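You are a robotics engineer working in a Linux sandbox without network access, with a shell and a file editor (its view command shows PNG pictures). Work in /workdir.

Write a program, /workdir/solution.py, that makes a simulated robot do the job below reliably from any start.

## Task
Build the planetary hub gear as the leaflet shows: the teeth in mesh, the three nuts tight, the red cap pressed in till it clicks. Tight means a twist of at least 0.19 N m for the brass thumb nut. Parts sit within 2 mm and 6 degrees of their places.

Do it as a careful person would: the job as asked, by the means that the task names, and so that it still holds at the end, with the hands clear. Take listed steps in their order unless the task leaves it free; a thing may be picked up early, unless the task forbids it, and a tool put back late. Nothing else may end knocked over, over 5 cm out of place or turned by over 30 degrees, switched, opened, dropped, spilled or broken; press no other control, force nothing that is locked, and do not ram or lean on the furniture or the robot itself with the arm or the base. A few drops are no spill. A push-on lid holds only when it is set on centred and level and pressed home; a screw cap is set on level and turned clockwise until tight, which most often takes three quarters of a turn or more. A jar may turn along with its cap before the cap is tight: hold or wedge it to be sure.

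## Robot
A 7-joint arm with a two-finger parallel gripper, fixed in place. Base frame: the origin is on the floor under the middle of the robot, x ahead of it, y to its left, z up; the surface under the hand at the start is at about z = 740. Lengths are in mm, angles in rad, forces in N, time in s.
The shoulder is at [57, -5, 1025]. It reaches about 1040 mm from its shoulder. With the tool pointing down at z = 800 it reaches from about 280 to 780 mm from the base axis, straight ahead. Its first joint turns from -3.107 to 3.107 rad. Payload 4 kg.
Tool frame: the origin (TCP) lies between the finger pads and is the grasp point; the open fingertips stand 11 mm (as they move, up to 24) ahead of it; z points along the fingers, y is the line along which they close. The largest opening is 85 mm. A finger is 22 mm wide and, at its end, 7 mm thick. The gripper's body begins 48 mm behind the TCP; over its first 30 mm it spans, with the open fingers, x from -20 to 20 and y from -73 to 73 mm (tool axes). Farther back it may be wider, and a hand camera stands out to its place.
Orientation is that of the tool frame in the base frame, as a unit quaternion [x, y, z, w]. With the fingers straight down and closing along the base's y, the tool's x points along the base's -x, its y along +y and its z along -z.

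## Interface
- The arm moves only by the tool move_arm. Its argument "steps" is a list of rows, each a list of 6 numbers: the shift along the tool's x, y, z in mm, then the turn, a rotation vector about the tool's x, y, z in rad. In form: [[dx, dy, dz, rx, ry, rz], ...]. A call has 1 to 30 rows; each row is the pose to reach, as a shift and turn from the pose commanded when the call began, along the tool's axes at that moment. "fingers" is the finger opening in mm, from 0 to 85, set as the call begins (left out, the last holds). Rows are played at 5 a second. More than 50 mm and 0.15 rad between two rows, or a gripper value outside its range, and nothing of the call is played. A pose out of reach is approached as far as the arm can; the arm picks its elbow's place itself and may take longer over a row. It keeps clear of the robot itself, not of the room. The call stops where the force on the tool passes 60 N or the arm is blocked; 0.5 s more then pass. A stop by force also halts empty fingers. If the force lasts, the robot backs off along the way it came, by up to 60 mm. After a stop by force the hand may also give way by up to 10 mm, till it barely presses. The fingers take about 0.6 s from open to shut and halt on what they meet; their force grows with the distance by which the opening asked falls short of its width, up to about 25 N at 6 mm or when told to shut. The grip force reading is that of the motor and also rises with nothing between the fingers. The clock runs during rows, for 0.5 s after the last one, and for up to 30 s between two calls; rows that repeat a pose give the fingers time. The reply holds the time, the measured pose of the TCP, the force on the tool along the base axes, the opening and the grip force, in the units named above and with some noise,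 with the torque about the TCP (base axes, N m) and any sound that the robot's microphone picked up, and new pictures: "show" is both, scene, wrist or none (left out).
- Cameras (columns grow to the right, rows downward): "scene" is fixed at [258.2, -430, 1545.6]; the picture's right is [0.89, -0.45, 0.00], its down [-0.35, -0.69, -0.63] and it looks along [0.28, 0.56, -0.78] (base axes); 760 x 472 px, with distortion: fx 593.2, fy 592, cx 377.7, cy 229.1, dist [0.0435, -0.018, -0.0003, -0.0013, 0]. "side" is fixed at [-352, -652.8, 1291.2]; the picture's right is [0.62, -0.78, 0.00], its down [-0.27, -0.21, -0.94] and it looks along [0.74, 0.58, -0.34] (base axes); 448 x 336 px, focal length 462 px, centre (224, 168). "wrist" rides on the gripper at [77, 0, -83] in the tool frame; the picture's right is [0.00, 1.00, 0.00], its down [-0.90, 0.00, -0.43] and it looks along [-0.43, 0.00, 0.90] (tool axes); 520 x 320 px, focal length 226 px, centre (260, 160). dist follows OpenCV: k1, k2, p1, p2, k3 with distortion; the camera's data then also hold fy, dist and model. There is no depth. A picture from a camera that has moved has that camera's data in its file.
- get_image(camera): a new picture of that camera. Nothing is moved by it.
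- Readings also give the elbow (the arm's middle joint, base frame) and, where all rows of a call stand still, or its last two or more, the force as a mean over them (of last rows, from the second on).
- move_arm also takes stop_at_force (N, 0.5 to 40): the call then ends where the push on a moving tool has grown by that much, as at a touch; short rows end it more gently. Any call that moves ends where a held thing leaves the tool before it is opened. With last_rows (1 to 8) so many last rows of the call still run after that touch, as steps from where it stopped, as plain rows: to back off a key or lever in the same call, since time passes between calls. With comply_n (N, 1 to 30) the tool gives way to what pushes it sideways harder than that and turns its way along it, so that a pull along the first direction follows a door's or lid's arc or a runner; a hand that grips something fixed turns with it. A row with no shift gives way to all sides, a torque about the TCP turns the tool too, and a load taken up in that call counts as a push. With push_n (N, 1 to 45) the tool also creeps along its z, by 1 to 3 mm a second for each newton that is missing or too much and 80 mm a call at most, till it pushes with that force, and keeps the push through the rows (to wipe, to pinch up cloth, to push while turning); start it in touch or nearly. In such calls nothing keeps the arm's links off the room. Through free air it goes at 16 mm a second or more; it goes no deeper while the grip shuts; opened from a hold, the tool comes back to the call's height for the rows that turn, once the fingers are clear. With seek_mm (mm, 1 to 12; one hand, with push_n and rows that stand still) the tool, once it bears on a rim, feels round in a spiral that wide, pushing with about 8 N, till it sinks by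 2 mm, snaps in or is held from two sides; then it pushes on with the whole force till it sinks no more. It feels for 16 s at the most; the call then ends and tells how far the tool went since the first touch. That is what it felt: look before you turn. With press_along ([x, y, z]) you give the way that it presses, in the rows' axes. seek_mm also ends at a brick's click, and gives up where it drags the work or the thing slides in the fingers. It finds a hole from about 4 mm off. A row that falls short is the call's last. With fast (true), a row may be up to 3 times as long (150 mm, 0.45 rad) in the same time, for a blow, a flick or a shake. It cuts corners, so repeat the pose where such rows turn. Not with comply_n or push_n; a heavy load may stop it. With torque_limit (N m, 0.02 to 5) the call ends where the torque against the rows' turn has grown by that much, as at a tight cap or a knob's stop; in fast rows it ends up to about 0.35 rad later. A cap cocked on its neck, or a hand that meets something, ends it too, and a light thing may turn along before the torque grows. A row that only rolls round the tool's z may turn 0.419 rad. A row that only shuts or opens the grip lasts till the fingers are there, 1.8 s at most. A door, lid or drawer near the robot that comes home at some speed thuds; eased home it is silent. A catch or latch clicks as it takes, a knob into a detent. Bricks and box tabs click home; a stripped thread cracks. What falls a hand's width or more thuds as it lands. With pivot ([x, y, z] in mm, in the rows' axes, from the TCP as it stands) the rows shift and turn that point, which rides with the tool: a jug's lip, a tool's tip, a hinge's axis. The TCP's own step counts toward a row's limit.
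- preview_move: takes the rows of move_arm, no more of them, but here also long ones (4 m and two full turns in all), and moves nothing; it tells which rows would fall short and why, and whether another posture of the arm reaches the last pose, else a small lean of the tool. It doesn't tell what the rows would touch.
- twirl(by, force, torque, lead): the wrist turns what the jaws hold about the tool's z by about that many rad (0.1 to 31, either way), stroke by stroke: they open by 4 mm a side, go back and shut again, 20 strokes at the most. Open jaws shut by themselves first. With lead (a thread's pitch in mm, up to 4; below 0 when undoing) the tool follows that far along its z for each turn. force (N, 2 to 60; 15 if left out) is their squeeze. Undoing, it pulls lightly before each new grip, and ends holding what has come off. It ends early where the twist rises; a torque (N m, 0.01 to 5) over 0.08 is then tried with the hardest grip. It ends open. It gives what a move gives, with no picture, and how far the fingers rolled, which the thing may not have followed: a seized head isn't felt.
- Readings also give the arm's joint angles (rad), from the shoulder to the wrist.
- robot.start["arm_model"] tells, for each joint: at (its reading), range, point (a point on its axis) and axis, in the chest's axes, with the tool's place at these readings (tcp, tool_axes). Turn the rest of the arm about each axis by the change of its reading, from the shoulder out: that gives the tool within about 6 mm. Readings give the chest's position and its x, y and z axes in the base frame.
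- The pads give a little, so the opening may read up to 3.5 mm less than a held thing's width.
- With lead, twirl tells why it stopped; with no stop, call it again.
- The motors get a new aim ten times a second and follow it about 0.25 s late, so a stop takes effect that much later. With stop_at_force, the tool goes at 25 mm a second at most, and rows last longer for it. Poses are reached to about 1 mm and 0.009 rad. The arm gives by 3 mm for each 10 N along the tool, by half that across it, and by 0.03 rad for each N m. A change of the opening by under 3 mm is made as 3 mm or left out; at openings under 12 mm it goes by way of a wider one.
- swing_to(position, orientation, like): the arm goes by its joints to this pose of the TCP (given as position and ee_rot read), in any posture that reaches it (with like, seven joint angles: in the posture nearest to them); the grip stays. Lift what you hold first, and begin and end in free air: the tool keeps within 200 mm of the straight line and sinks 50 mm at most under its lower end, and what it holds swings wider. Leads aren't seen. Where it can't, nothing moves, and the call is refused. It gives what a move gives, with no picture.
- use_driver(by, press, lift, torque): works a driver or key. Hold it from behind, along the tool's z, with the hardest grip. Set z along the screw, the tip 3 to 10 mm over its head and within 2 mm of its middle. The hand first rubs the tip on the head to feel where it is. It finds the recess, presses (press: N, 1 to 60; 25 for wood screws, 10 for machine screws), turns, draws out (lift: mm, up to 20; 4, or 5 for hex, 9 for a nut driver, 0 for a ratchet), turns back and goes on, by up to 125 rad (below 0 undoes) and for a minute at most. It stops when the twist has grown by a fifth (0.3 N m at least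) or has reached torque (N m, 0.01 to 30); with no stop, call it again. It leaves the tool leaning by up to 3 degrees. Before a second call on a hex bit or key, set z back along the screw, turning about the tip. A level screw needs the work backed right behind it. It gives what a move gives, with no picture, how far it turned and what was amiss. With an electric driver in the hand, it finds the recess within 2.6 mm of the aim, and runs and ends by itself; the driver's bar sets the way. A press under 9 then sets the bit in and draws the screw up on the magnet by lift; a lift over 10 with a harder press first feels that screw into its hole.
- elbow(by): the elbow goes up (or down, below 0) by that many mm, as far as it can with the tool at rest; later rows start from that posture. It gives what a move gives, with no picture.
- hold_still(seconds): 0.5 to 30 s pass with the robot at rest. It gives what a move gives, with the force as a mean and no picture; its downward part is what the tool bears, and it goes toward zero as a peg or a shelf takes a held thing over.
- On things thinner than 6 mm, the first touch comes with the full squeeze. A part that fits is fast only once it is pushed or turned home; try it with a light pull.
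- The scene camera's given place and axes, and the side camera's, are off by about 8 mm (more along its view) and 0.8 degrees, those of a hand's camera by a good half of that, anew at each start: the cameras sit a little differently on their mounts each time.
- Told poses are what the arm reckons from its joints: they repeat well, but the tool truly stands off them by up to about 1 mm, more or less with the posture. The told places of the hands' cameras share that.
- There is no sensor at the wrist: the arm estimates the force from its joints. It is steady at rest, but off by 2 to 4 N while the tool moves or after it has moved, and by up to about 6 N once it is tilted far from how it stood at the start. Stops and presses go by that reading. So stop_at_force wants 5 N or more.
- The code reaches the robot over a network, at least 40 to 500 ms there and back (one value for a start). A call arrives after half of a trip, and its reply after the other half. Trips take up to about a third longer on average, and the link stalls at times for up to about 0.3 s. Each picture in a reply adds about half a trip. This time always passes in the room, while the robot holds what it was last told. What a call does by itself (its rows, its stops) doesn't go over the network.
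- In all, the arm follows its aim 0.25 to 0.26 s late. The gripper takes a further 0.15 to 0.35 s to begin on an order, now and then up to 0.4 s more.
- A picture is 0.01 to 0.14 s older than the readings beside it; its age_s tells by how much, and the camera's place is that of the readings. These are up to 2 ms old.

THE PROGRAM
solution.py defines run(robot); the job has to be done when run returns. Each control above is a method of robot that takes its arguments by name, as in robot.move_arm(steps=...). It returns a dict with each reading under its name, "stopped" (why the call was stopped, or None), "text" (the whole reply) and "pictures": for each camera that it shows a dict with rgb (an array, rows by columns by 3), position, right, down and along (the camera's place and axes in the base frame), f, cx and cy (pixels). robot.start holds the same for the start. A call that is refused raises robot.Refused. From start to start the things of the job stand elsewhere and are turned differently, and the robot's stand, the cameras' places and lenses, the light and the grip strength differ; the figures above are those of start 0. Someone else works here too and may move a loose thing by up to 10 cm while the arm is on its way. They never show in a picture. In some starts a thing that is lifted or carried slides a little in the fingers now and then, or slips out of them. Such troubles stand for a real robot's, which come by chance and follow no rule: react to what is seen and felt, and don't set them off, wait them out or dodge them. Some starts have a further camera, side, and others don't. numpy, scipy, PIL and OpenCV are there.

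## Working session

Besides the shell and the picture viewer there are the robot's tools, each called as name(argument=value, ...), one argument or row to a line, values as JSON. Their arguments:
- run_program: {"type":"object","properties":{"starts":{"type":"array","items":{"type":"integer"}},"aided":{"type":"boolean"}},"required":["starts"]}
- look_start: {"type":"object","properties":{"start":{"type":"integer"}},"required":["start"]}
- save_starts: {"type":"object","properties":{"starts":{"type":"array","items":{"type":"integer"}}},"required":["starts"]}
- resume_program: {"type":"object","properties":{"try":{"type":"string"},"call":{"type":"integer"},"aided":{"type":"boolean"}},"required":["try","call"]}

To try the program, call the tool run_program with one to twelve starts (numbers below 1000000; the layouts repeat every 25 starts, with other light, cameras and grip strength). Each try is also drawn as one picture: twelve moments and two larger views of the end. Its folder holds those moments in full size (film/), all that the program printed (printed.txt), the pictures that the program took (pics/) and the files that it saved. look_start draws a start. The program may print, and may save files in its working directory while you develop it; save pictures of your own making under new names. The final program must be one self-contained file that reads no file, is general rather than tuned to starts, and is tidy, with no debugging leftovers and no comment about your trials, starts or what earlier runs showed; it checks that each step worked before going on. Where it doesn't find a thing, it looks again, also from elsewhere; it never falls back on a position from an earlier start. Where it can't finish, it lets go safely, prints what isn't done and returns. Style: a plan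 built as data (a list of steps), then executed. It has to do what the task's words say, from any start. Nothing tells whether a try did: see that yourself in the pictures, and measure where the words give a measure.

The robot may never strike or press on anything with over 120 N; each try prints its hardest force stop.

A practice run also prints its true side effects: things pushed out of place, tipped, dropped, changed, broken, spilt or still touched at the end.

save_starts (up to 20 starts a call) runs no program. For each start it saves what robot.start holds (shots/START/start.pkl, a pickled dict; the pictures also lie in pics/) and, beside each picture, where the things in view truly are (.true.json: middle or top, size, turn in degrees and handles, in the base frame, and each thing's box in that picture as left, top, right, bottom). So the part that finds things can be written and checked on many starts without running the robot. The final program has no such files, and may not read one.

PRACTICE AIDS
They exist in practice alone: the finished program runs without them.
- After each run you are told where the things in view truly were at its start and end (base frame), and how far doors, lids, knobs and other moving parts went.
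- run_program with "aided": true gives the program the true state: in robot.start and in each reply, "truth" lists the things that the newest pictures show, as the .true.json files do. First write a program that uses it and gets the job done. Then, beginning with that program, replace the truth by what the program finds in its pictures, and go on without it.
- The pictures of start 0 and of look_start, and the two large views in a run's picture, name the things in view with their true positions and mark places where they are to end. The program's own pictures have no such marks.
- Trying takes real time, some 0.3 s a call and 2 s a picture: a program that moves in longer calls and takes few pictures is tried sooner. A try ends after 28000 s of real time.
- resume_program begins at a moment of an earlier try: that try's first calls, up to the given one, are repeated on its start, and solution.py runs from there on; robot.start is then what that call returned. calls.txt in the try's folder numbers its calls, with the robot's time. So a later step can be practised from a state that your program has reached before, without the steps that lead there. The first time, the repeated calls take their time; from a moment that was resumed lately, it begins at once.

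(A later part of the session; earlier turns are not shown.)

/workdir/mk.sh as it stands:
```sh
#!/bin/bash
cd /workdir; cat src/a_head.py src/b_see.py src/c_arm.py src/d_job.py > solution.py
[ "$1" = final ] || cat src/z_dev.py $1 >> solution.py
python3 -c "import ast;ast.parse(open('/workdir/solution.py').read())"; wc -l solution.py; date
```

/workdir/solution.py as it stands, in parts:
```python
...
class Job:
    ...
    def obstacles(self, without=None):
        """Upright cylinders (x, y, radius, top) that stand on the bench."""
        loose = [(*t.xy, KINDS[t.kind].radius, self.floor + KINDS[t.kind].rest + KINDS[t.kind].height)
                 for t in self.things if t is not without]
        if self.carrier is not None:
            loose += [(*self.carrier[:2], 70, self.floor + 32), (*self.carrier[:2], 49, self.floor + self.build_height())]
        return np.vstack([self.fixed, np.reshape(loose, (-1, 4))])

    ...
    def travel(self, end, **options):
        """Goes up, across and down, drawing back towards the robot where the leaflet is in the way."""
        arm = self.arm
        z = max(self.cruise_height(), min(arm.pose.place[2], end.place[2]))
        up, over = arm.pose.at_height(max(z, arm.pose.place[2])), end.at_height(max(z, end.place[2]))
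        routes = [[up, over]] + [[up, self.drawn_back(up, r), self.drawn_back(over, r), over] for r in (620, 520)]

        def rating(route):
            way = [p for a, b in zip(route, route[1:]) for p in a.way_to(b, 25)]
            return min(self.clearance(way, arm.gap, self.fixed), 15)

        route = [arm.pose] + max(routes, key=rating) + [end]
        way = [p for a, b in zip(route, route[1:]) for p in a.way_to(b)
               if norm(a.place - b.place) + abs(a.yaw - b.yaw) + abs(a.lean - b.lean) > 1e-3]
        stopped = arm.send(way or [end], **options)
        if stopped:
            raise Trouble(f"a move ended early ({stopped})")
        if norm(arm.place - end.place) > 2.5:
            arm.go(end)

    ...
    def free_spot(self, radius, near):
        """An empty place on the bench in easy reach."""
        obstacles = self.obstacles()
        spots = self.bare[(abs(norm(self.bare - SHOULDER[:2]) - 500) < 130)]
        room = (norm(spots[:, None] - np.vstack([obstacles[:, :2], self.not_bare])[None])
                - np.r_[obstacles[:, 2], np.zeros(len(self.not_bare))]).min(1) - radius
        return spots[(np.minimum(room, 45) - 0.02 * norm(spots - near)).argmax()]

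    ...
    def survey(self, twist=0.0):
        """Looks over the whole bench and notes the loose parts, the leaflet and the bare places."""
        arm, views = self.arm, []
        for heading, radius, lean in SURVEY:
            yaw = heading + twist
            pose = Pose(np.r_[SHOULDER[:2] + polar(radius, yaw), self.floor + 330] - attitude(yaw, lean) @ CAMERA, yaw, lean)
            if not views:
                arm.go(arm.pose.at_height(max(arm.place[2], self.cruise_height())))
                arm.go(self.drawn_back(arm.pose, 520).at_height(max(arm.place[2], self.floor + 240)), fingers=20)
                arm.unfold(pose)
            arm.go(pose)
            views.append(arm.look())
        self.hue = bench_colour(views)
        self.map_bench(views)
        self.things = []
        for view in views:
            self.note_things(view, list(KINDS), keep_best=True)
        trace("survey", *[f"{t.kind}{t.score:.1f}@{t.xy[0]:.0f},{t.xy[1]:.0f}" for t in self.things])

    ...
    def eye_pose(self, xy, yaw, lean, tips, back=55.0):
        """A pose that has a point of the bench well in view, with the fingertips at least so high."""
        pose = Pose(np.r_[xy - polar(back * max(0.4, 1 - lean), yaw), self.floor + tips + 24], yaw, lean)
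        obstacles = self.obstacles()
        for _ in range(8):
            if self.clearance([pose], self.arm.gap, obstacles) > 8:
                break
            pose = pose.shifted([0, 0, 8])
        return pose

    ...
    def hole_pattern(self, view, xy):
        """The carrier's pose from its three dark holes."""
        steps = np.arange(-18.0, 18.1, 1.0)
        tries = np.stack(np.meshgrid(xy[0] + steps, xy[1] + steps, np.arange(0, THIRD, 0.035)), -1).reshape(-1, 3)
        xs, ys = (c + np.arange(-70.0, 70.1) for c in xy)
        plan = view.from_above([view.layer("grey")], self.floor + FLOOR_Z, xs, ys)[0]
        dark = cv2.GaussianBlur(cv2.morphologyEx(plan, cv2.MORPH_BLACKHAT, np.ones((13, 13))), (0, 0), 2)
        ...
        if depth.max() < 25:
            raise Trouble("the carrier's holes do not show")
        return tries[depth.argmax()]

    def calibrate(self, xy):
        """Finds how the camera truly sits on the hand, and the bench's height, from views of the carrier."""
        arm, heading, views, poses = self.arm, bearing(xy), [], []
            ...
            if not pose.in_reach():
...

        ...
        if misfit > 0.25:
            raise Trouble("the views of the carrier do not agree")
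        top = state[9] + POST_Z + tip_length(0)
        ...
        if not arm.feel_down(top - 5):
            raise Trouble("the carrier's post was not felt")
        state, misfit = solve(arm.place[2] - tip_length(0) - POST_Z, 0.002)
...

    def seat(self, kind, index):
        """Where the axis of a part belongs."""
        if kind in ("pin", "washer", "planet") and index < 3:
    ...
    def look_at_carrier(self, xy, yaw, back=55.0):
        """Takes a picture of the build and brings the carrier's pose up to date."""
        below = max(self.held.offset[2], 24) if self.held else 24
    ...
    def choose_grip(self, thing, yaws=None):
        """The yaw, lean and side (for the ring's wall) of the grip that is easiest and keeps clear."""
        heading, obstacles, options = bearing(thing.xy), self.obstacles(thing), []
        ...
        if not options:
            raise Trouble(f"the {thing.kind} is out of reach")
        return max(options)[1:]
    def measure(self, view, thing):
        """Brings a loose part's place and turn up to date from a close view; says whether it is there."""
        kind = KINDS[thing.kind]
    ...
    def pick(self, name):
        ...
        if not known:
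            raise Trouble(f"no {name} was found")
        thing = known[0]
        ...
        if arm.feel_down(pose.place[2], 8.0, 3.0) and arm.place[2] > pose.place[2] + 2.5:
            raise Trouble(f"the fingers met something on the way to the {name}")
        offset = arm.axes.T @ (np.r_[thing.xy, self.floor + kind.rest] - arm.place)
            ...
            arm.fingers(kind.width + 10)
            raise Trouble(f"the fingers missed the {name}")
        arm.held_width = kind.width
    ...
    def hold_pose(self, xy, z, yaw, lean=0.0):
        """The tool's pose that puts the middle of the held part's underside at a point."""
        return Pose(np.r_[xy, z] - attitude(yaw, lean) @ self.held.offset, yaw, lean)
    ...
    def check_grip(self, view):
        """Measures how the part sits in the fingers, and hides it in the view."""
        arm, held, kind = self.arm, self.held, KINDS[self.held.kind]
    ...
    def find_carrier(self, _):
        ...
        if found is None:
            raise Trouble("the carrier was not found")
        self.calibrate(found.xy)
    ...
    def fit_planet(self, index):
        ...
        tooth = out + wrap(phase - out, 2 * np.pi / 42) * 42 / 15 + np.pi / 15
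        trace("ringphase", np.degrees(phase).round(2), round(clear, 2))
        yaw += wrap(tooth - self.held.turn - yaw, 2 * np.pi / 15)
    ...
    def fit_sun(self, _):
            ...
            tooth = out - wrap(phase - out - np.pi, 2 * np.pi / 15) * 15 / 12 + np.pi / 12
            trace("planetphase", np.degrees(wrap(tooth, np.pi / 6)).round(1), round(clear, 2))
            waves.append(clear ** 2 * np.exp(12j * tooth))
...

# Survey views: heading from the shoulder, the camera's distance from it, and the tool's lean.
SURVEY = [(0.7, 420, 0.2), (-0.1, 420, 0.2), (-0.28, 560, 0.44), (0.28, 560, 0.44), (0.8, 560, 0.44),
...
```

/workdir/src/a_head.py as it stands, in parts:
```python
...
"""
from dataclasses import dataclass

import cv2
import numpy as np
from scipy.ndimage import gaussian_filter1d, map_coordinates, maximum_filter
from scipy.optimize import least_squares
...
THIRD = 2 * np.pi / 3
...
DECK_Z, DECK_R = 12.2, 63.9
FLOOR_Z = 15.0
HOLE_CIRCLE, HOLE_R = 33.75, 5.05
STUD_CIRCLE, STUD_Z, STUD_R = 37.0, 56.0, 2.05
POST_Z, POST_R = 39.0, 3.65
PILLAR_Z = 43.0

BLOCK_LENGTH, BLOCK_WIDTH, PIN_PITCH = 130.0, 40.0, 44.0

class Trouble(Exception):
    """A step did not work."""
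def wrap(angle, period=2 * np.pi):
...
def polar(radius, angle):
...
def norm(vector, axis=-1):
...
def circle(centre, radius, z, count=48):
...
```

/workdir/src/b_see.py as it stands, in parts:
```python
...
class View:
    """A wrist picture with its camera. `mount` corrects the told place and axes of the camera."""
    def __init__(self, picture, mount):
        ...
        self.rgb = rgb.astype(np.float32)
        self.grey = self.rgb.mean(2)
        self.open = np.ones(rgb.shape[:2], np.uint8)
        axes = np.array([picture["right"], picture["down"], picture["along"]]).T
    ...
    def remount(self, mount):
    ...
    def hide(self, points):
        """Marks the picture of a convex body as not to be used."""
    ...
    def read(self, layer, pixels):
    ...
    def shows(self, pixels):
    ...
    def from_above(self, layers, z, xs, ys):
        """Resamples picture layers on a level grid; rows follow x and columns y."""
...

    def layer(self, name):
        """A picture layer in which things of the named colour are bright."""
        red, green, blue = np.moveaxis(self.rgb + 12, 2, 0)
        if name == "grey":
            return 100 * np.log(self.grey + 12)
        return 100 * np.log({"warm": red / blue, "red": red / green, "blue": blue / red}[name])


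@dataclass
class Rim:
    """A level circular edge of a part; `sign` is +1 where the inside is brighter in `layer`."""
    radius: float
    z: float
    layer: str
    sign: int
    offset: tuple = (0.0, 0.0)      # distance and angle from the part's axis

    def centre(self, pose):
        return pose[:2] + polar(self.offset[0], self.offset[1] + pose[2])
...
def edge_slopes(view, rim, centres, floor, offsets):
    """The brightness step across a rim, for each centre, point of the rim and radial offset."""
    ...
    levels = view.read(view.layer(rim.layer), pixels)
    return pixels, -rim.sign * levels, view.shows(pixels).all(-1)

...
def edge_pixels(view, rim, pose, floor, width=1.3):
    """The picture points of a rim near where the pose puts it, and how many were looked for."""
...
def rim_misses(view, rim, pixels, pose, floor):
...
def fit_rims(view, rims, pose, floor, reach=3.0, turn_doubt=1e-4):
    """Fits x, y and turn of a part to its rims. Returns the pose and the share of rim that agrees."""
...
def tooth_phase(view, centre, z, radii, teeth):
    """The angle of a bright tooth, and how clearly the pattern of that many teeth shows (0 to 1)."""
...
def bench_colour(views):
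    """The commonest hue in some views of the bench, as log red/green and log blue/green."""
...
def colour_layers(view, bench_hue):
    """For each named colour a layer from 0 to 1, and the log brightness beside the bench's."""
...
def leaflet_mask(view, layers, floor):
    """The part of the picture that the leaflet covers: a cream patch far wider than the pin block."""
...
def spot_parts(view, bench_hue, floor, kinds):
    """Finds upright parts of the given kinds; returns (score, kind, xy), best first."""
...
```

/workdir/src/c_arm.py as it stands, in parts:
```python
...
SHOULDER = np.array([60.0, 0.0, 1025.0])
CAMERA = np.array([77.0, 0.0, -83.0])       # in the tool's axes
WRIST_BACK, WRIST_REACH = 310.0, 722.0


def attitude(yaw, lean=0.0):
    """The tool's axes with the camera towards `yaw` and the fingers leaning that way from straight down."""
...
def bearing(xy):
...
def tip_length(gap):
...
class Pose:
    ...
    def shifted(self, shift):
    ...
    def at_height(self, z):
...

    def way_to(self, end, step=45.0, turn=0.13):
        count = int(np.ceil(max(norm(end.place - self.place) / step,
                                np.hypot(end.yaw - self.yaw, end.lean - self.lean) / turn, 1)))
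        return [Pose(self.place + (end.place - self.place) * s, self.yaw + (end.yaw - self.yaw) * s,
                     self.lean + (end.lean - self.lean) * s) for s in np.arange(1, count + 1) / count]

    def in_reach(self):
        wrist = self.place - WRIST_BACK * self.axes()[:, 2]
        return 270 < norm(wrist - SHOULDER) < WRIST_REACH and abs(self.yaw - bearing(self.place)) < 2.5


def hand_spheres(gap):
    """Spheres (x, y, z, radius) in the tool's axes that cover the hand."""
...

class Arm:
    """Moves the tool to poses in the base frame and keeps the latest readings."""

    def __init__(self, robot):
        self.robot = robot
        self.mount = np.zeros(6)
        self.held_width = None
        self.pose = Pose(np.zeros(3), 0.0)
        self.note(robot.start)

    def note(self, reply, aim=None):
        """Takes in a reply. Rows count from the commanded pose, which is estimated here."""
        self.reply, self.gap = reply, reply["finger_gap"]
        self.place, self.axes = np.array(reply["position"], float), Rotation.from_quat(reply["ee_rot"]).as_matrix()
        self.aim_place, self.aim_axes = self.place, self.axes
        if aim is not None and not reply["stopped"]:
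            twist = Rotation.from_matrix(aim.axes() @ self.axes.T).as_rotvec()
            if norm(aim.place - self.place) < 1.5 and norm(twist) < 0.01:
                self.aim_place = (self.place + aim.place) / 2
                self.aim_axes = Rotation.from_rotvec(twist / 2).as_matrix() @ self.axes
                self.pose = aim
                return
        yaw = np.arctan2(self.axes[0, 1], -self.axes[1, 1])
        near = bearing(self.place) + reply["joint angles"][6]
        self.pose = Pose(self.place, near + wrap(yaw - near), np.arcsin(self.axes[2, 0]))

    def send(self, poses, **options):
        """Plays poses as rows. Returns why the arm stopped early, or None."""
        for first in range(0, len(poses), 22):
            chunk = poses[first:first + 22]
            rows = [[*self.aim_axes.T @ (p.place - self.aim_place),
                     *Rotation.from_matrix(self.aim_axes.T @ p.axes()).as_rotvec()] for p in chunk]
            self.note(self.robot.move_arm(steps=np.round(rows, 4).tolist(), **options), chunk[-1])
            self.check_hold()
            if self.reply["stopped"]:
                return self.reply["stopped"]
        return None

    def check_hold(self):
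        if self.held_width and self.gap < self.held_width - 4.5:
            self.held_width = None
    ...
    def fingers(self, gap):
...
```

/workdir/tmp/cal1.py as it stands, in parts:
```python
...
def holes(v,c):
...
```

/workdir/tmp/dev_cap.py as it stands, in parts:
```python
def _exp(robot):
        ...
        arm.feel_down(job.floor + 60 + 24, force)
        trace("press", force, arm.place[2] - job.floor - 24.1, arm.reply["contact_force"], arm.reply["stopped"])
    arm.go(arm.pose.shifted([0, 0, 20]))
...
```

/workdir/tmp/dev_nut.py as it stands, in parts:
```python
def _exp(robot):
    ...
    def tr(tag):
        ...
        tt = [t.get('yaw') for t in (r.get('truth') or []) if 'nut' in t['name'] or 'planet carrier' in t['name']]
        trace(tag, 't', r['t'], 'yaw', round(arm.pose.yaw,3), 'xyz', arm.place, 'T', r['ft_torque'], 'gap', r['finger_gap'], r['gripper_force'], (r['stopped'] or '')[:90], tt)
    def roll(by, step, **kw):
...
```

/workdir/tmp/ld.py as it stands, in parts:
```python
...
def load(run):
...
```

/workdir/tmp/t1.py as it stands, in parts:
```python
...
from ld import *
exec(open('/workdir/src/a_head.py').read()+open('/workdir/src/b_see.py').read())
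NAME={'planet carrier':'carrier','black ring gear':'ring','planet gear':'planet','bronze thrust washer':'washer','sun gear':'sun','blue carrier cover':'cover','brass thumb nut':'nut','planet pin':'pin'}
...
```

```bash
cd /workdir && cp -r src src_v1 && python3 - <<'E'
s=open('src/c_arm.py').read()
head=s[:s.index('class Arm:')]
head=head.replace('''    def in_reach(self):
        wrist = self.place - WRIST_BACK * self.axes()[:, 2]
        return 270 < norm(wrist - SHOULDER) < WRIST_REACH and abs(self.yaw - bearing(self.place)) < 2.5
''','''    def stretch(self):
        return norm(self.place - WRIST_BACK * self.axes()[:, 2] - SHOULDER)

    def in_reach(self):
        return 270 < self.stretch() < WRIST_REACH and abs(self.yaw - bearing(self.place)) < 2.5

    def drawn_back(self, radius=np.inf):
        """The pose moved towards the shoulder until it is in reach and no farther out than `radius`."""
        out = self.place[:2] - SHOULDER[:2]
        pose = self.shifted(np.r_[out * (min(1.0, radius / norm(out)) - 1), 0])
        while pose.stretch() > WRIST_REACH:
            pose = pose.shifted(np.r_[-2 * out / norm(out), 0])
        return pose
''')
head=head.replace('''    def way_to(self, end, step=45.0, turn=0.13):
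        count = int(np.ceil(max(norm(end.place - self.place) / step,
                                np.hypot(end.yaw - self.yaw, end.lean - self.lean) / turn, 1)))
        return [Pose(self.place + (end.place - self.place) * s, self.yaw + (end.yaw - self.yaw) * s,
                     self.lean + (end.lean - self.lean) * s) for s in np.arange(1, count + 1) / count]
''','''    def way_to(self, end, step=45.0, eased=False):
        """Poses on the straight way to `end`, a row apart."""
        rows = max(norm(end.place - self.place) / step, np.hypot(end.yaw - self.yaw, end.lean - self.lean) / 0.13)
        count = int(np.ceil(max(rows, 1)))
        shares = np.arange(1, count + 1) / count
        if eased and rows > 0.2:
            shares = np.r_[shares[:-1], 1 - 0.25 / count, 1]
        return [Pose(self.place + (end.place - self.place) * s, self.yaw + (end.yaw - self.yaw) * s,
                     self.lean + (end.lean - self.lean) * s) for s in shares]
''')
open('src/c_arm.py','w').write(head+'''class Arm:
    """Moves the tool to poses in the base frame and keeps the latest readings.

    Rows count from the commanded pose, which no reading tells: the tool only stands near it.
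    So it is reckoned from the rows that were sent and drawn slowly towards the readings.
    """

    def __init__(self, robot):
        self.robot = robot
        self.mount = np.zeros(6)
        self.sounds = []
        self.note(robot.start)

    def note(self, reply, aim=None):
        """Takes in a reply; `aim` is the pose that was commanded, if it is known."""
        self.reply, self.gap = reply, reply["finger_gap"]
        self.place, self.axes = np.array(reply["position"], float), Rotation.from_quat(reply["ee_rot"]).as_matrix()
        if reply.get("heard"):
            self.sounds.append(str(reply["heard"]))
        if aim is None:
            yaw = np.arctan2(self.axes[0, 1], -self.axes[1, 1])
            near = bearing(self.place) + 1.3 * reply["joint angles"][6]
            self.pose = Pose(self.place, near + wrap(yaw - near), np.arcsin(self.axes[2, 0]))
            self.aim_place, self.aim_axes, self.readings = self.place, self.axes, 1
            return
        miss, twist = self.place - aim.place, Rotation.from_matrix(self.axes @ aim.axes().T).as_rotvec()
        self.readings += 1
        gain = max(1 / self.readings, 0.2) * (norm(miss) < 2.0 and norm(twist) < 0.02)
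        self.pose, self.aim_place = aim, aim.place + gain * miss
        self.aim_axes = Rotation.from_rotvec(gain * twist).as_matrix() @ aim.axes()

    def send(self, poses, **options):
        """Plays poses as rows. Returns why the arm stopped early, or None."""
        for first in range(0, len(poses), 22):
            chunk = poses[first:first + 22]
            rows = [[*self.aim_axes.T @ (p.place - self.aim_place),
                     *Rotation.from_matrix(self.aim_axes.T @ p.axes()).as_rotvec()] for p in chunk]
            reply = self.robot.move_arm(steps=np.round(rows, 4).tolist(), **options)
            self.note(reply, None if reply["stopped"] else chunk[-1])
            if reply["stopped"]:
                return reply["stopped"]
        return None

    def stay(self, **options):
        """A row that leaves the commanded pose as it is."""
        kept = self.aim_place, self.aim_axes, self.readings
        self.note(self.robot.move_arm(steps=[[0.0] * 6], **options), self.pose)
        self.aim_place, self.aim_axes, self.readings = kept

    def go(self, *route, step=45.0, **options):
        """Straight moves through free air, from pose to pose."""
        way, end = [], route[-1]
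        for pose in route:
            way += (way[-1] if way else self.pose).way_to(pose, step, eased=True)
        for _ in range(3):
            stopped = self.send(way, **options)
            if stopped:
                raise Trouble(f"a move ended early ({stopped})")
            if norm(self.place - end.place) > 2.0:
                self.stay()
            if norm(self.place - end.place) <= 2.0 and norm(self.axes - end.axes(), None) < 0.04:
                return
            trace("reaim", (self.place - end.place).round(1), round(norm(self.axes - end.axes(), None), 3), self.reply["contact_force"])
            self.note(self.reply)
            way = self.pose.way_to(end, 10.0)
        raise Trouble("the hand does not get to its place")

    def feel(self, z, force=6.0, step=1.5):
        """Goes straight down or up to a height, unless something bears first. Returns whether it did."""
        start = self.pose
        stopped = self.send(start.way_to(start.at_height(z), step), stop_at_force=force)
        if stopped:
            self.note(self.reply, start.at_height(self.place[2]))
        return bool(stopped)

    def roll(self, by, step=0.41, wait=0, **options):
        """Turns the upright tool about its axis, anticlockwise from above. Returns whether it was stopped."""
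        count = int(np.ceil(abs(by) / step))
        rows = [[0.0] * 6] * wait + [[0, 0, 0, 0, 0, -by * (k + 1) / count] for k in range(count)]
        start = self.pose
        reply = self.robot.move_arm(steps=rows, **options)
        self.note(reply, None if reply["stopped"] or "push_n" in options else Pose(start.place, start.yaw + by))
        return bool(reply["stopped"])

    def seek(self, force, width):
        """Feels round for an opening under the held part, then takes the push off again."""
        self.note(self.robot.move_arm(steps=[[0.0] * 6], push_n=force, seek_mm=width))
        trace("seek", self.place, self.reply["contact_force"], self.reply["text"].split("chest axes")[-1][60:])
        self.ease_off(force)

    def ease_off(self, force):
        """Draws the commanded pose back by as much as the arm gives under a push."""
        self.note(self.robot.move_arm(steps=[[0, 0, -GIVE * force, 0, 0, 0]]))

    def look(self, **options):
        self.stay(show="wrist", **options)
        view = View(self.reply["pictures"]["wrist"], self.mount)
        tip, half = tip_length(self.gap), self.gap / 2
        for side in (-1, 1):
            for xs, ys, zs in (((-12, 12), (half - 1, half + 11), (tip + 1.5, tip - 40)),
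                               ((-19, 19), (12, half + 35), (tip - 36, -60))):
                view.hide(np.array([(x, side * y, z) for x in xs for y in ys for z in zs]) @ self.axes.T + self.place)
        return view

    def unfold(self, end):
        """Swings to a pose with the elbow up and the last joint in the middle of its range."""
        heading = bearing(end.place)
        like = [heading, 0.15, 0.0, 1.9, 0.0, 0.9, end.yaw - heading]
        orientation = Rotation.from_matrix(end.axes()).as_quat().tolist()
        self.note(self.robot.swing_to(position=end.place.tolist(), orientation=orientation, like=like))


''')
s=open('src/c_arm.py').read()
s=s.replace('WRIST_BACK, WRIST_REACH = 310.0, 722.0','WRIST_BACK, WRIST_REACH = 310.0, 722.0\nGIVE = 0.3                                  # mm for each N along the tool')
open('src/c_arm.py','w').write(s)

s=open('src/b_see.py').read()
s=s.replace('''    """A level circular edge of a part; `sign` is +1 where the inside is brighter in `layer`."""''',
'''    """A level circular edge of a part; `sign` is +1 where the inside is brighter in `layer`.

    With `facing` only the arc counts whose outer wall looks to the camera (+1) or away from it (-1).
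    """''')
s=s.replace('''    offset: tuple = (0.0, 0.0)      # distance and angle from the part's axis
''','''    offset: tuple = (0.0, 0.0)      # distance and angle from the part's axis
    facing: int = 0
''')
s=s.replace('''    return pixels, -rim.sign * levels, view.shows(pixels).all(-1)''','''    outward = (view.place[:2] - centres) @ spokes[:, :2].T - rim.radius
    return pixels, -rim.sign * levels, view.shows(pixels).all(-1) & (rim.facing * outward >= 0)''')
s=s.replace('''    def layer(self, name):
        """A picture layer in which things of the named colour are bright."""
        red, green, blue = np.moveaxis(self.rgb + 12, 2, 0)
        if name == "grey":
            return 100 * np.log(self.grey + 12)
        return 100 * np.log({"warm": red / blue, "red": red / green, "blue": blue / red}[name])
''','''    def layer(self, name):
        """A picture layer in which things of the named colour are bright."""
        if name not in self.layers:
            red, green, blue = np.moveaxis(self.rgb + 12, 2, 0)
            ratios = {"grey": (red + green + blue) / 3, "warm": red / blue, "red": red / green, "blue": blue / red}
            self.layers[name] = 100 * np.log(ratios[name])
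        return self.layers[name]
''').replace("        self.grey = self.rgb.mean(2)\n","        self.layers = {}\n")
open('src/b_see.py','w').write(s)
E
grep -n "\.grey" src/*.py
cat > src/d_job.py <<'E'
# ---------------------------------------------------------------- the parts

@dataclass
class Kind:
    """A kind of part. Heights count from its underside; `rest` and `seat` from the bench to its underside."""
    radius: float
    height: float
    width: float        # between the jaws
    grip_z: float       # of the fingertips
    seat: float         # in the build
    rims: list
    rest: float = 0.0   # where it is laid out
    teeth: int = 0
    tooth_radii: tuple = ()
    tooth_z: float = 0.0


def thrice(rim, distance, angle):
    return [replace(rim, offset=(distance, angle + k * THIRD)) for k in range(3)]


def raised(rim, by):
    return replace(rim, z=rim.z + by)


DECK = Rim(DECK_R, DECK_Z, "grey", 1)
POST = Rim(POST_R, POST_Z, "grey", 1)
HOLES = thrice(Rim(HOLE_R, FLOOR_Z, "grey", -1), HOLE_CIRCLE, 0.0)
STUDS = thrice(Rim(STUD_R, STUD_Z, "grey", 1), STUD_CIRCLE, THIRD / 2)
COVER_HOLES = (thrice(Rim(5.5, 5, "blue", -1), HOLE_CIRCLE, 0.0)
               + thrice(Rim(3.6, 5, "blue", -1), STUD_CIRCLE, THIRD / 2))

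KINDS = {
    "carrier": Kind(70, 56, 10, 20, 0, [DECK]),
    "ring": Kind(62, 19, 12, 6, DECK_Z, [Rim(62, 19, "grey", -1, facing=-1), Rim(62, 0, "grey", -1, facing=1)],
                 teeth=42, tooth_radii=(52.5, 55), tooth_z=19),
    "pin": Kind(5, 44, 10, 31, 3.3, [Rim(3.5, 44, "grey", 1)], rest=4),
    "washer": Kind(13, 2, 25.5, -2.5, FLOOR_Z, [Rim(12.8, 2, "warm", 1), Rim(5.6, 2, "warm", -1)], rest=15),
    "planet": Kind(21, 24, 20, 16, 17, [Rim(5.35, 24, "grey", -1)], teeth=15, tooth_radii=(16.5, 18.5), tooth_z=14),
    "sun": Kind(17, 24, 18.5, 16, 17, [Rim(5.35, 24, "grey", -1)], teeth=12, tooth_radii=(13, 15), tooth_z=14),
    "cover": Kind(47, 18, 35, 7, 42.5, [Rim(47.2, 5, "blue", 1)]),
    "nut": Kind(12.5, 22, 24.3, 14, 47.7, [Rim(3.1, 22, "grey", -1), Rim(12, 22, "warm", 1)]),
    "cap": Kind(15, 18, 29.7, 9, 54.5, [Rim(14.3, 14, "red", 1)]),
}
RING_GRIP_R = 55.6
NUT_TWIST = 0.19


@dataclass
class Thing:
    """A loose part; `base` is the height of its underside."""
    kind: str
    xy: np.ndarray
    score: float
    base: float
    turn: float = 0.0


@dataclass
class Held:
    thing: Thing            # as it stood
    offset: np.ndarray      # of the middle of its underside, in the tool's axes
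    turn: float             # beside the tool's yaw
    grip: Pose


# ---------------------------------------------------------------- the job

class Job:
    def __init__(self, robot):
        self.robot, self.arm = robot, Arm(robot)
        self.floor = 740.0
        self.things, self.doubted = [], []
        self.fixed = np.zeros((0, 4))
        self.carrier = self.held = None
        self.built = []
        self.rack_angle = np.pi / 2

    # ------------------------------------------------------------ free space

    def obstacles(self, without=None):
        """Upright cylinders (x, y, radius, top) that stand on the bench."""
        loose = [(*t.xy, KINDS[t.kind].radius, self.floor + t.base + KINDS[t.kind].height)
                 for t in self.things if t is not without]
        if self.carrier is not None and not (without and without.base > 0 and norm(without.xy - self.carrier[:2]) < 60):
            loose += [(*self.carrier[:2], 70, self.floor + 32), (*self.carrier[:2], 49, self.floor + self.build_height())]
        return np.vstack([self.fixed, np.reshape(loose, (-1, 4))])

    def build_height(self):
        return 76 if ("cover", 0) in self.built else 61 if ("sun", 0) in self.built else STUD_Z

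    def clearance(self, poses, gap, obstacles):
        spheres = hand_spheres(gap)
        points = np.vstack([spheres[:, :3] @ p.axes().T + p.place for p in poses])
        near = norm(obstacles[:, None, :2] - [p.place[:2] for p in poses]).min(1) < 330
        aside = norm(points[:, None, :2] - obstacles[near, :2]) - obstacles[near, 2]
        apart = np.maximum(aside, points[:, 2:] - obstacles[near, 3])
        return (apart.min(1, initial=200) - np.tile(spheres[:, 3], len(poses))).min()

    def cruise_height(self):
        """The height of the tool at which the fingers and what they hold pass over everything."""
        return self.floor + self.build_height() + 10 + max(self.held.offset[2] if self.held else 0, 24)

    def travel(self, *ends, **options):
        """Goes up, across and down, drawing back towards the robot where the leaflet is in the way."""
        arm, end = self.arm, ends[0]
        z = max(self.cruise_height(), min(arm.pose.place[2], end.place[2]))
        up, over = (p.at_height(max(z, p.place[2])).drawn_back() for p in (arm.pose, end))
        routes = [[up, over]] + [[up, up.drawn_back(r), over.drawn_back(r), over] for r in (620, 520)]

        def rating(route):
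            way = [p for a, b in zip(route, route[1:]) for p in a.way_to(b, 30)]
            return min(self.clearance(way, arm.gap, self.fixed), 12)

        route = routes[0] if rating(routes[0]) == 12 else max(routes, key=rating)
        route = [arm.pose] + route + list(ends)
        legs = [b for a, b in zip(route, route[1:]) if norm(a.place - b.place) + abs(a.yaw - b.yaw) + abs(a.lean - b.lean) > 0.01]
        arm.go(*legs or [end], **options)
        self.check_hold()

    def check_hold(self):
        if self.held and self.arm.gap < KINDS[self.held.thing.kind].width - 4.5:
            name, self.held = self.held.thing.kind, None
            raise Trouble(f"the {name} slipped out of the fingers")

    def free_spot(self, radius, near):
        """An empty place on the bench in easy reach."""
        obstacles = self.obstacles()
        spots = self.bare[(abs(norm(self.bare - SHOULDER[:2]) - 500) < 130)]
        room = (norm(spots[:, None] - np.vstack([obstacles[:, :2], self.not_bare])[None])
                - np.r_[obstacles[:, 2], np.zeros(len(self.not_bare))]).min(1) - radius
        return spots[(np.minimum(room, 45) - 0.02 * norm(spots - near)).argmax()]

    # ------------------------------------------------------------ finding things

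    def survey(self, twist=0.0):
        """Takes pictures of the whole bench."""
        arm, views = self.arm, []
        arm.go(arm.pose.at_height(max(arm.place[2], self.cruise_height())).drawn_back())
        arm.go(arm.pose.drawn_back(520).at_height(max(arm.place[2], self.floor + 240)), fingers=20)
        for heading, radius, lean in SURVEY:
            yaw = heading + twist
            pose = Pose(np.r_[SHOULDER[:2] + polar(radius, yaw), self.floor + 330] - attitude(yaw, lean) @ CAMERA, yaw, lean)
            if not views:
                arm.unfold(pose)
            arm.go(pose)
            views.append(arm.look())
        self.hue = bench_colour(views)
        self.map_bench(views)
        return views

    def map_bench(self, views):
        """Notes where the bench is bare and where the leaflet stands."""
        xs, ys = np.arange(150.0, 1100, 20), np.arange(-450.0, 900, 20)
        cells = np.stack(np.meshgrid(xs, ys, indexing="ij"), -1)
        bare, leaflet = np.zeros((2, len(xs), len(ys)), bool)
        for view in views:
            layers = colour_layers(view, self.hue)
            paper = leaflet_mask(view, layers, self.floor)
            plain = cv2.erode(layers["bench"] * view.open * (1 - paper), np.ones((3, 3)))
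            plain, paper = view.from_above([plain, paper], self.floor, xs, ys)
            bare |= plain > 0.5
            leaflet |= paper > 0.5
        leaflet &= ~bare
        behind = (np.cumsum(np.maximum.accumulate(leaflet, 0), 0) * 20.0)[leaflet]
        self.fixed = np.c_[cells[leaflet], np.full(len(behind), 15.0), self.floor + np.minimum(3 * behind, 300)][behind <= 140]
        self.bare, self.not_bare = cells[bare], cells[~bare]

    def take_stock(self, views, kinds):
        """Notes the loose parts of some kinds that the views show."""
        self.things = []
        for view in views:
            view.remount(self.arm.mount)
            for score, kind, xy in spot_parts(view, self.hue, self.floor, kinds):
                if self.carrier is not None and norm(xy - self.carrier[:2]) < 70:
                    continue
                rivals = [t for t in self.things if norm(t.xy - xy) < max(20, KINDS[kind].radius / 2)]
                if not rivals or score > max(t.score for t in rivals):
                    self.things = [t for t in self.things if all(t is not r for r in rivals)]
                    self.things.append(Thing(kind, xy, score, KINDS[kind].rest))
        washers = [t.xy for t in self.things if t.kind == "washer"]
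        pairs = [complex(*(a - b)) ** 2 for a in washers for b in washers if abs(norm(a - b) - WASHER_PITCH) < 5]
        if pairs:
            self.rack_angle = np.angle(sum(pairs)) / 2
        trace("stock", *[f"{t.kind}{t.score:.1f}@{t.xy[0]:.0f},{t.xy[1]:.0f}" for t in self.things])

    def wanted_kinds(self):
        return list({step.part: None for step in PLAN if step.part != "carrier" and (step.part, step.index) not in self.built})

    def forget(self, thing):
        self.things = [t for t in self.things if t is not thing]

    def eye_pose(self, xy, yaw, lean, tips, back=55.0):
        """A pose that has a point of the bench well in view, with the fingertips at least so high."""
        pose = Pose(np.r_[xy - polar(back * max(0.4, 1 - lean), yaw), self.floor + tips + 24], yaw, lean).drawn_back()
        obstacles = self.obstacles()
        for _ in range(8):
            if self.clearance([pose], self.arm.gap, obstacles) > 8:
                break
            pose = pose.shifted([0, 0, 8]).drawn_back()
        return pose

    # ------------------------------------------------------------ the carrier and the camera

    def hole_pattern(self, view, xy):
        """The carrier's pose from its three dark holes."""
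        steps = np.arange(-18.0, 18.1, 1.0)
        tries = np.stack(np.meshgrid(xy[0] + steps, xy[1] + steps, np.arange(0, THIRD, 0.035)), -1).reshape(-1, 3)
        xs, ys = (c + np.arange(-70.0, 70.1) for c in xy)
        plan = view.from_above([view.layer("grey")], self.floor + FLOOR_Z, xs, ys)[0]
        dark = cv2.GaussianBlur(cv2.morphologyEx(plan, cv2.MORPH_BLACKHAT, np.ones((13, 13))), (0, 0), 2)
        depth = np.min([map_coordinates(dark, (tries[:, :2] - xy + 70).T + polar(HOLE_CIRCLE, tries[:, 2] + k * THIRD), order=1)
                        for k in range(3)], 0)
        if depth.max() < 25:
            raise Trouble("the carrier's holes do not show")
        return tries[depth.argmax()]

    def calibrate(self, xy):
        """Finds how the camera truly sits on the hand, and the bench's height, from views of the carrier."""
        arm, heading, views, poses = self.arm, bearing(xy), [], []
        for turn, lean, tips, back in CALIBRATION:
            self.travel(self.eye_pose(xy, heading + turn, lean, tips, back))
            views.append(arm.look())
            guess = self.hole_pattern(views[-1], xy)
            guess[2] = guess[2] if not poses else poses[0][2] + wrap(guess[2] - poses[0][2], THIRD)
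            poses.append(fit_rims(views[-1], HOLES + [DECK], guess, self.floor, 2.0, 0.1)[0])
            xy = poses[0][:2]
        edges = [[edge_pixels(v, rim, pose, self.floor, 5.0 if rim is DECK else 3.0)[0] for rim in HOLES + [DECK]]
                 for v, pose in zip(views, poses)]
        state = np.r_[arm.mount, poses[0], self.floor, 0, 0]

        def solve(floor, floor_doubt):
            def costs(x):
                out = [x[:3] * 0.05, x[3:6] * 60, [(x[9] - floor) / floor_doubt]]
                for view, found in zip(views, edges):
                    view.remount(x)
                    out += [(rim_misses(view, rim, pixels, x[6:9], x[9]) - x[10 + (rim is DECK)]) * (0.5 if rim is DECK else 1)
                            for rim, pixels in zip(HOLES + [DECK], found)]
                return np.concatenate(out)
            fit = least_squares(costs, state, loss="soft_l1", f_scale=0.15, x_scale=[1, 1, 1, .01, .01, .01, 1, 1, .02, 1, 1, 1])
            costs(fit.x)
            return fit.x, np.median(abs(fit.fun))

        state, _ = solve(self.floor, 3.0)
        edges = [[edge_pixels(v, rim, state[6:9], state[9])[0] for rim in HOLES + [DECK]] for v in views]
        state, misfit = solve(self.floor, 3.0)
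        trace("calib", state.round(3), misfit)
        if misfit > 0.25:
            raise Trouble("the views of the carrier do not agree")
        top = self.touch(state[6:8], heading, state[9] + POST_Z, 0)
        if abs(top - state[9] - POST_Z) > 4:
            raise Trouble("the carrier's post was not felt")
        state, misfit = solve(top - POST_Z, 0.002)
        trace("calib", state.round(4), misfit)
        arm.mount, self.carrier, self.floor = state[:6], state[6:9], state[9]

    def touch(self, xy, yaw, z, gap, above=5.0):
        """Feels with the fingertips for a top near the height z, and returns the height they got to."""
        over = Pose(np.r_[xy, z + tip_length(gap) + above], yaw)
        self.travel(over, fingers=gap)
        self.arm.feel(over.place[2] - above - 6, step=1.0)
        return self.arm.place[2] - tip_length(gap)

    def seat(self, kind, index):
        """Where the axis of a part belongs."""
        if kind in ("pin", "washer", "planet") and index < 3:
            return HOLES[index].centre(self.carrier)
        return STUDS[index].centre(self.carrier) if kind == "nut" else self.carrier[:2].copy()

    def carrier_rims(self):
        """The edges that show the carrier's pose at this stage of the build."""
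        built, pin, nut = self.built, KINDS["pin"], KINDS["nut"]
        pins = thrice(raised(pin.rims[0], pin.seat), HOLE_CIRCLE, 0.0)
        nuts = thrice(raised(nut.rims[1], nut.seat), STUD_CIRCLE, THIRD / 2)
        rims = [pins[k] if ("pin", k) in built else HOLES[k] for k in range(3)]
        rims += [nuts[k] if ("nut", k) in built else STUDS[k] for k in range(3)]
        return rims + [POST] * (("cap", 0) not in built) + [DECK] * (("ring", 0) not in built)

    def work_yaw(self, xy, angle=0.0, period=0.3):
        """Of the yaws `angle` plus periods, the one nearest to straight out that keeps off the leaflet."""
        heading = bearing(xy)
        first = wrap(angle - heading, period)
        turns = sorted((t for t in first + period * np.arange(-8, 9) if abs(t) < 2.4), key=abs)

        def rating(turn):
            pose = Pose(np.r_[xy, self.floor + 55], heading + turn)
            return min(self.clearance([pose, pose.shifted([0, 0, 40])], 30, self.fixed), 6)

        return heading + max(turns, key=rating)

    def look_at_build(self, xy, yaw, back=55.0):
        """Takes a picture of the build and brings the carrier's pose up to date."""
        self.travel(Pose(np.r_[xy - polar(back, yaw), self.cruise_height()], yaw).drawn_back())
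        view = self.arm.look()
        if self.held:
            self.check_grip(view)
        pose, share = fit_rims(view, self.carrier_rims(), self.carrier, self.floor, 3.0, 0.01)
        trace("carrier", (pose - self.carrier).round(3), round(share, 2))
        if share > 0.5:
            self.carrier = pose
        elif ("ring", 0) not in self.built or fit_rims(view, KINDS["ring"].rims[:1], self.carrier, self.floor + DECK_Z)[1] < 0.3:
            trace("CARRIER LOST")
        return view

    def draw_carrier_in(self):
        """Slides the carrier a little towards the robot if the hand cannot stand upright over all of it."""
        arm, xy = self.arm, self.carrier[:2]
        excess = max(norm(stud.centre(self.carrier) - SHOULDER[:2]) for stud in STUDS) - UPRIGHT_REACH
        if excess <= 0:
            return
        length, others = min(excess + 3, 45), self.obstacles()[:-2]
        shifts = [-polar(min(length / np.cos(turn), 47), bearing(xy) + turn) for turn in (0, 0.3, -0.3, 0.6, -0.6)]
        shift = max(shifts, key=lambda s: min((norm(others[:, :2] - xy - s) - others[:, 2] - 70).min(), 15))
        yaw = self.work_yaw(xy, np.arctan2(shift[1], shift[0]) + np.pi / 2, np.pi)
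        grip = Pose(np.r_[xy, self.floor + KINDS["carrier"].grip_z + tip_length(10)], yaw)
        self.travel(grip.shifted([0, 0, 25]), fingers=20)
        arm.feel(grip.place[2], 8.0, 4.0)
        arm.stay(fingers=0)
        arm.send(arm.pose.way_to(grip.shifted(np.r_[shift, 0]), 2.0))
        trace("dragged", shift.round(1), (arm.place - grip.place).round(1), arm.reply["contact_force"], arm.gap)
        xy = arm.place[:2]
        arm.stay(fingers=22)
        self.travel(self.eye_pose(xy, bearing(xy), 0, 66, 40))
        view = arm.look()
        self.carrier, share = fit_rims(view, HOLES + [DECK], self.hole_pattern(view, xy), self.floor, 2.0, 0.1)
        trace("carrier at", self.carrier.round(2), share)

    # ------------------------------------------------------------ taking hold

    def grip_pose(self, thing, yaw, lean, side):
        kind = KINDS[thing.kind]
        axes = attitude(yaw, lean)
        point = thing.xy + (side * RING_GRIP_R * axes[:2, 1] if thing.kind == "ring" else 0)
        corner = np.r_[point - polar(11 * max(0.0, 1 - lean / 0.8), yaw), self.floor + thing.base + kind.grip_z]
        return Pose(corner + 11 * axes[:, 0] - tip_length(kind.width) * axes[:, 2], yaw, lean)

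    def choose_grip(self, thing):
        """The yaw, lean and side (for the ring's wall) of the grip that is easiest and keeps clear."""
        heading, obstacles, options = bearing(thing.xy), self.obstacles(thing), []
        yaws = heading + np.arange(-9, 10) * 0.26
        if thing.kind == "washer":      # the jaws close along the rack, where its ribs leave the edge free
            yaws = heading + wrap(self.rack_angle + np.pi / 2 - heading, np.pi) + np.array([0, -np.pi, np.pi])
        for lean in np.arange(0, 1.06, 0.15):
            for yaw in yaws:
                for side in (1, -1) if thing.kind == "ring" else (1,):
                    pose = self.grip_pose(thing, yaw, lean, side)
                    if (lean == 0 or abs(yaw - heading) < 0.6) and pose.in_reach() and pose.shifted([0, 0, 18]).in_reach():
                        room = self.clearance([pose, pose.shifted([0, 0, 25])], KINDS[thing.kind].width + 10, obstacles)
                        rating = 3 * min(room, 3) + min(room, 12) - abs(yaw - heading) - 25 * (lean > 0) - 5 * lean
                        options.append((rating, yaw, lean, side))
            if options and max(options)[0] > -4 - 5 * lean:
                break
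        if not options:
            raise Trouble(f"the {thing.kind} is out of reach")
        return max(options)[1:]

    def measure(self, view, thing):
        """Brings a loose part's place and turn up to date from a close view; says whether it is there."""
        kind, base = KINDS[thing.kind], self.floor + thing.base
        pose, share = fit_rims(view, kind.rims, thing.xy, base, 12.0 if kind.radius > 40 else 8.0)
        clear = 1.0
        if kind.teeth:
            pose[2], clear = tooth_phase(view, pose, base + kind.tooth_z, kind.tooth_radii, kind.teeth)
        if thing.kind == "cover":
            turns, span = np.arange(0, THIRD, 0.02), np.array([-1.5, 1.5])
            contrast = sum(np.diff(edge_slopes(view, rim, np.array([rim.centre(np.r_[pose[:2], t]) for t in turns]),
                                               base, span)[1]).mean((1, 2)) for rim in COVER_HOLES)
            pose, share = fit_rims(view, kind.rims + COVER_HOLES, np.r_[pose[:2], turns[contrast.argmax()]], base, 1.0, 0.1)
        trace("measure", thing.kind, pose.round(2), (pose[:2] - thing.xy).round(1), round(share, 2), round(clear, 2))
        if share < 0.6 or clear < 0.4:
            return False
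        thing.xy, thing.turn = pose[:2], pose[2]
        return True

    def find(self, name):
        """Goes to a loose part of that kind and measures it. Returns it with the grip for it."""
        kind = KINDS[name]

        def doubts(thing):
            return sum(other == name and norm(xy - thing.xy) < 15 for other, xy in self.doubted)

        for twist in (None, 0.12, -0.12):
            if twist is not None:
                self.take_stock(self.survey(twist), self.wanted_kinds())
            for thing in sorted((t for t in self.things if t.kind == name), key=lambda t: doubts(t) - t.score)[:4]:
                yaw, lean, side = self.choose_grip(thing)
                tips = thing.base + kind.height + (50 if kind.radius > 40 else 20)
                for rise, back in ((0, 40 if kind.radius > 40 else 55), (25, 25)):
                    self.travel(self.eye_pose(thing.xy, yaw, lean, tips + rise, back), fingers=kind.width + 10)
                    if self.measure(self.arm.look(), thing):
                        return thing, self.grip_pose(thing, yaw, lean, side)
                self.doubted.append((name, thing.xy))
                self.forget(thing)
        raise Trouble(f"no {name} was found")

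    def pick(self, name):
        """Takes a part with upright fingers. A far one is first fetched with leaning fingers."""
        arm, kind = self.arm, KINDS[name]
        thing, grip = self.find(name)
        above = grip.shifted([0, 0, kind.height - kind.grip_z + 4])
        arm.go(above.at_height(max(arm.pose.place[2], above.place[2])).drawn_back(), above)
        if arm.feel(grip.place[2], 8.0, 3.0) and arm.place[2] > grip.place[2] + 2.5:
            raise Trouble(f"the fingers met something on the way to the {name}")
        view = arm.look(fingers=0)
        offset = arm.axes.T @ (np.r_[thing.xy, self.floor + thing.base] - arm.place)
        trace("grip", name, offset.round(2), arm.gap, arm.reply["gripper_force"], arm.reply["contact_force"], round(grip.yaw - bearing(thing.xy), 2), grip.lean)
        if abs(arm.gap - kind.width) > 3:
            arm.stay(fingers=kind.width + 10)
            raise Trouble(f"the fingers missed the {name}")
        offset[1] = np.sign(offset[1]) * RING_GRIP_R if name == "ring" else 0
        self.held = Held(thing, offset, thing.turn - grip.yaw, grip)
        self.forget(thing)
        self.check_grip(view)
        arm.go(grip.shifted([0, 0, 18]), step=5.0)
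        self.check_hold()
        if grip.lean > 0:
            spot = self.free_spot(kind.radius, thing.xy)
            self.set_down(spot, 0.0, bearing(spot), grip.lean)
            self.pick(name)

    def hold_pose(self, xy, z, yaw, lean=0.0):
        """The tool's pose that puts the middle of the held part's underside at a point."""
        return Pose(np.r_[xy, self.floor + z] - attitude(yaw, lean) @ self.held.offset, yaw, lean)

    def set_down(self, xy, base, yaw, lean):
        name, pose = self.held.thing.kind, self.hold_pose(xy, base, yaw, lean)
        if name == "pin":
            self.lower_in(xy, yaw, BLOCK_HEIGHT, base)
        else:
            self.travel(pose.shifted([0, 0, 10]))
            self.arm.feel(pose.place[2] - 4)
        self.let_go()
        self.things.append(Thing(name, xy, 9.0, base))

    def let_go(self, margin=6.0):
        arm, kind = self.arm, KINDS[self.held.thing.kind]
        self.held = None
        arm.stay(fingers=kind.width + margin)
        arm.go(arm.pose.shifted([0, 0, kind.height - kind.grip_z + 6]).drawn_back(), step=10.0)

    def check_grip(self, view):
        """Measures how the part sits in the fingers, and hides it in the view."""
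        arm, held = self.arm, self.held
        kind = KINDS[held.thing.kind]
        foot = arm.place + arm.axes @ held.offset
        rims = kind.rims + (COVER_HOLES if held.thing.kind == "cover" else [])
        guess = np.r_[foot[:2], held.turn + arm.pose.yaw]
        pose, share = fit_rims(view, rims, guess, foot[2], 4.0, 0.1)
        trace("inhand", held.thing.kind, (arm.axes.T @ np.r_[pose[:2] - foot[:2], 0])[:2].round(2), round(np.degrees(pose[2] - guess[2]), 1), round(share, 2), arm.gap)
        view.hide(np.vstack([circle(foot, kind.radius + 3, foot[2] + z) for z in (0, kind.height)]))

    # ------------------------------------------------------------ putting in

    def height(self):
        """Of the held part's underside."""
        return self.arm.place[2] - self.held.offset[2] - self.floor

    def lower_in(self, xy, yaw, enter, seat, slack=1.5):
        """Takes the held part from above the height `enter`, where it meets the build, down to `seat`."""
        arm, name = self.arm, self.held.thing.kind
        above = self.hold_pose(xy, enter + 3, yaw)
        self.travel(above)
        for attempt in range(4):
            arm.feel(self.floor + seat - 1.5 + self.held.offset[2], 7.0)
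            self.check_hold()
            trace("lowered", name, round(self.height() - seat, 2), (arm.place - above.place)[:2].round(2), arm.reply["contact_force"])
            if self.height() < seat + slack:
                return
            if name in ("planet", "sun") and self.height() < enter - 6:
                turn = np.pi / KINDS[name].teeth * (-1) ** attempt
                arm.roll(turn * (1 + attempt), step=0.03, push_n=5)
                arm.ease_off(5)
            else:
                arm.seek(10, 2.5 + attempt)
        raise Trouble(f"the {name} does not go home")

    def check_seat(self, name, index, yaw):
        """Looks whether the part that was let go sits in its place."""
        kind = KINDS[name]
        view = self.look_at_build(self.seat(name, index), yaw, 25)
        seat = np.r_[self.seat(name, index), self.carrier[2]]
        pose, share = fit_rims(view, kind.rims, seat, self.floor + kind.seat, 3.0)
        trace("seat", name, index, (pose - seat)[:2].round(2), round(share, 2))

    # ------------------------------------------------------------ the steps

    def place_carrier(self, _):
        self.carrier = None
        views = self.survey()
        self.take_stock(views, ["carrier"])
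        if not self.things:
            raise Trouble("the carrier was not found")
        xy = max(self.things, key=lambda t: t.score).xy
        self.things = []
        self.calibrate(xy)
        self.take_stock(views, self.wanted_kinds())
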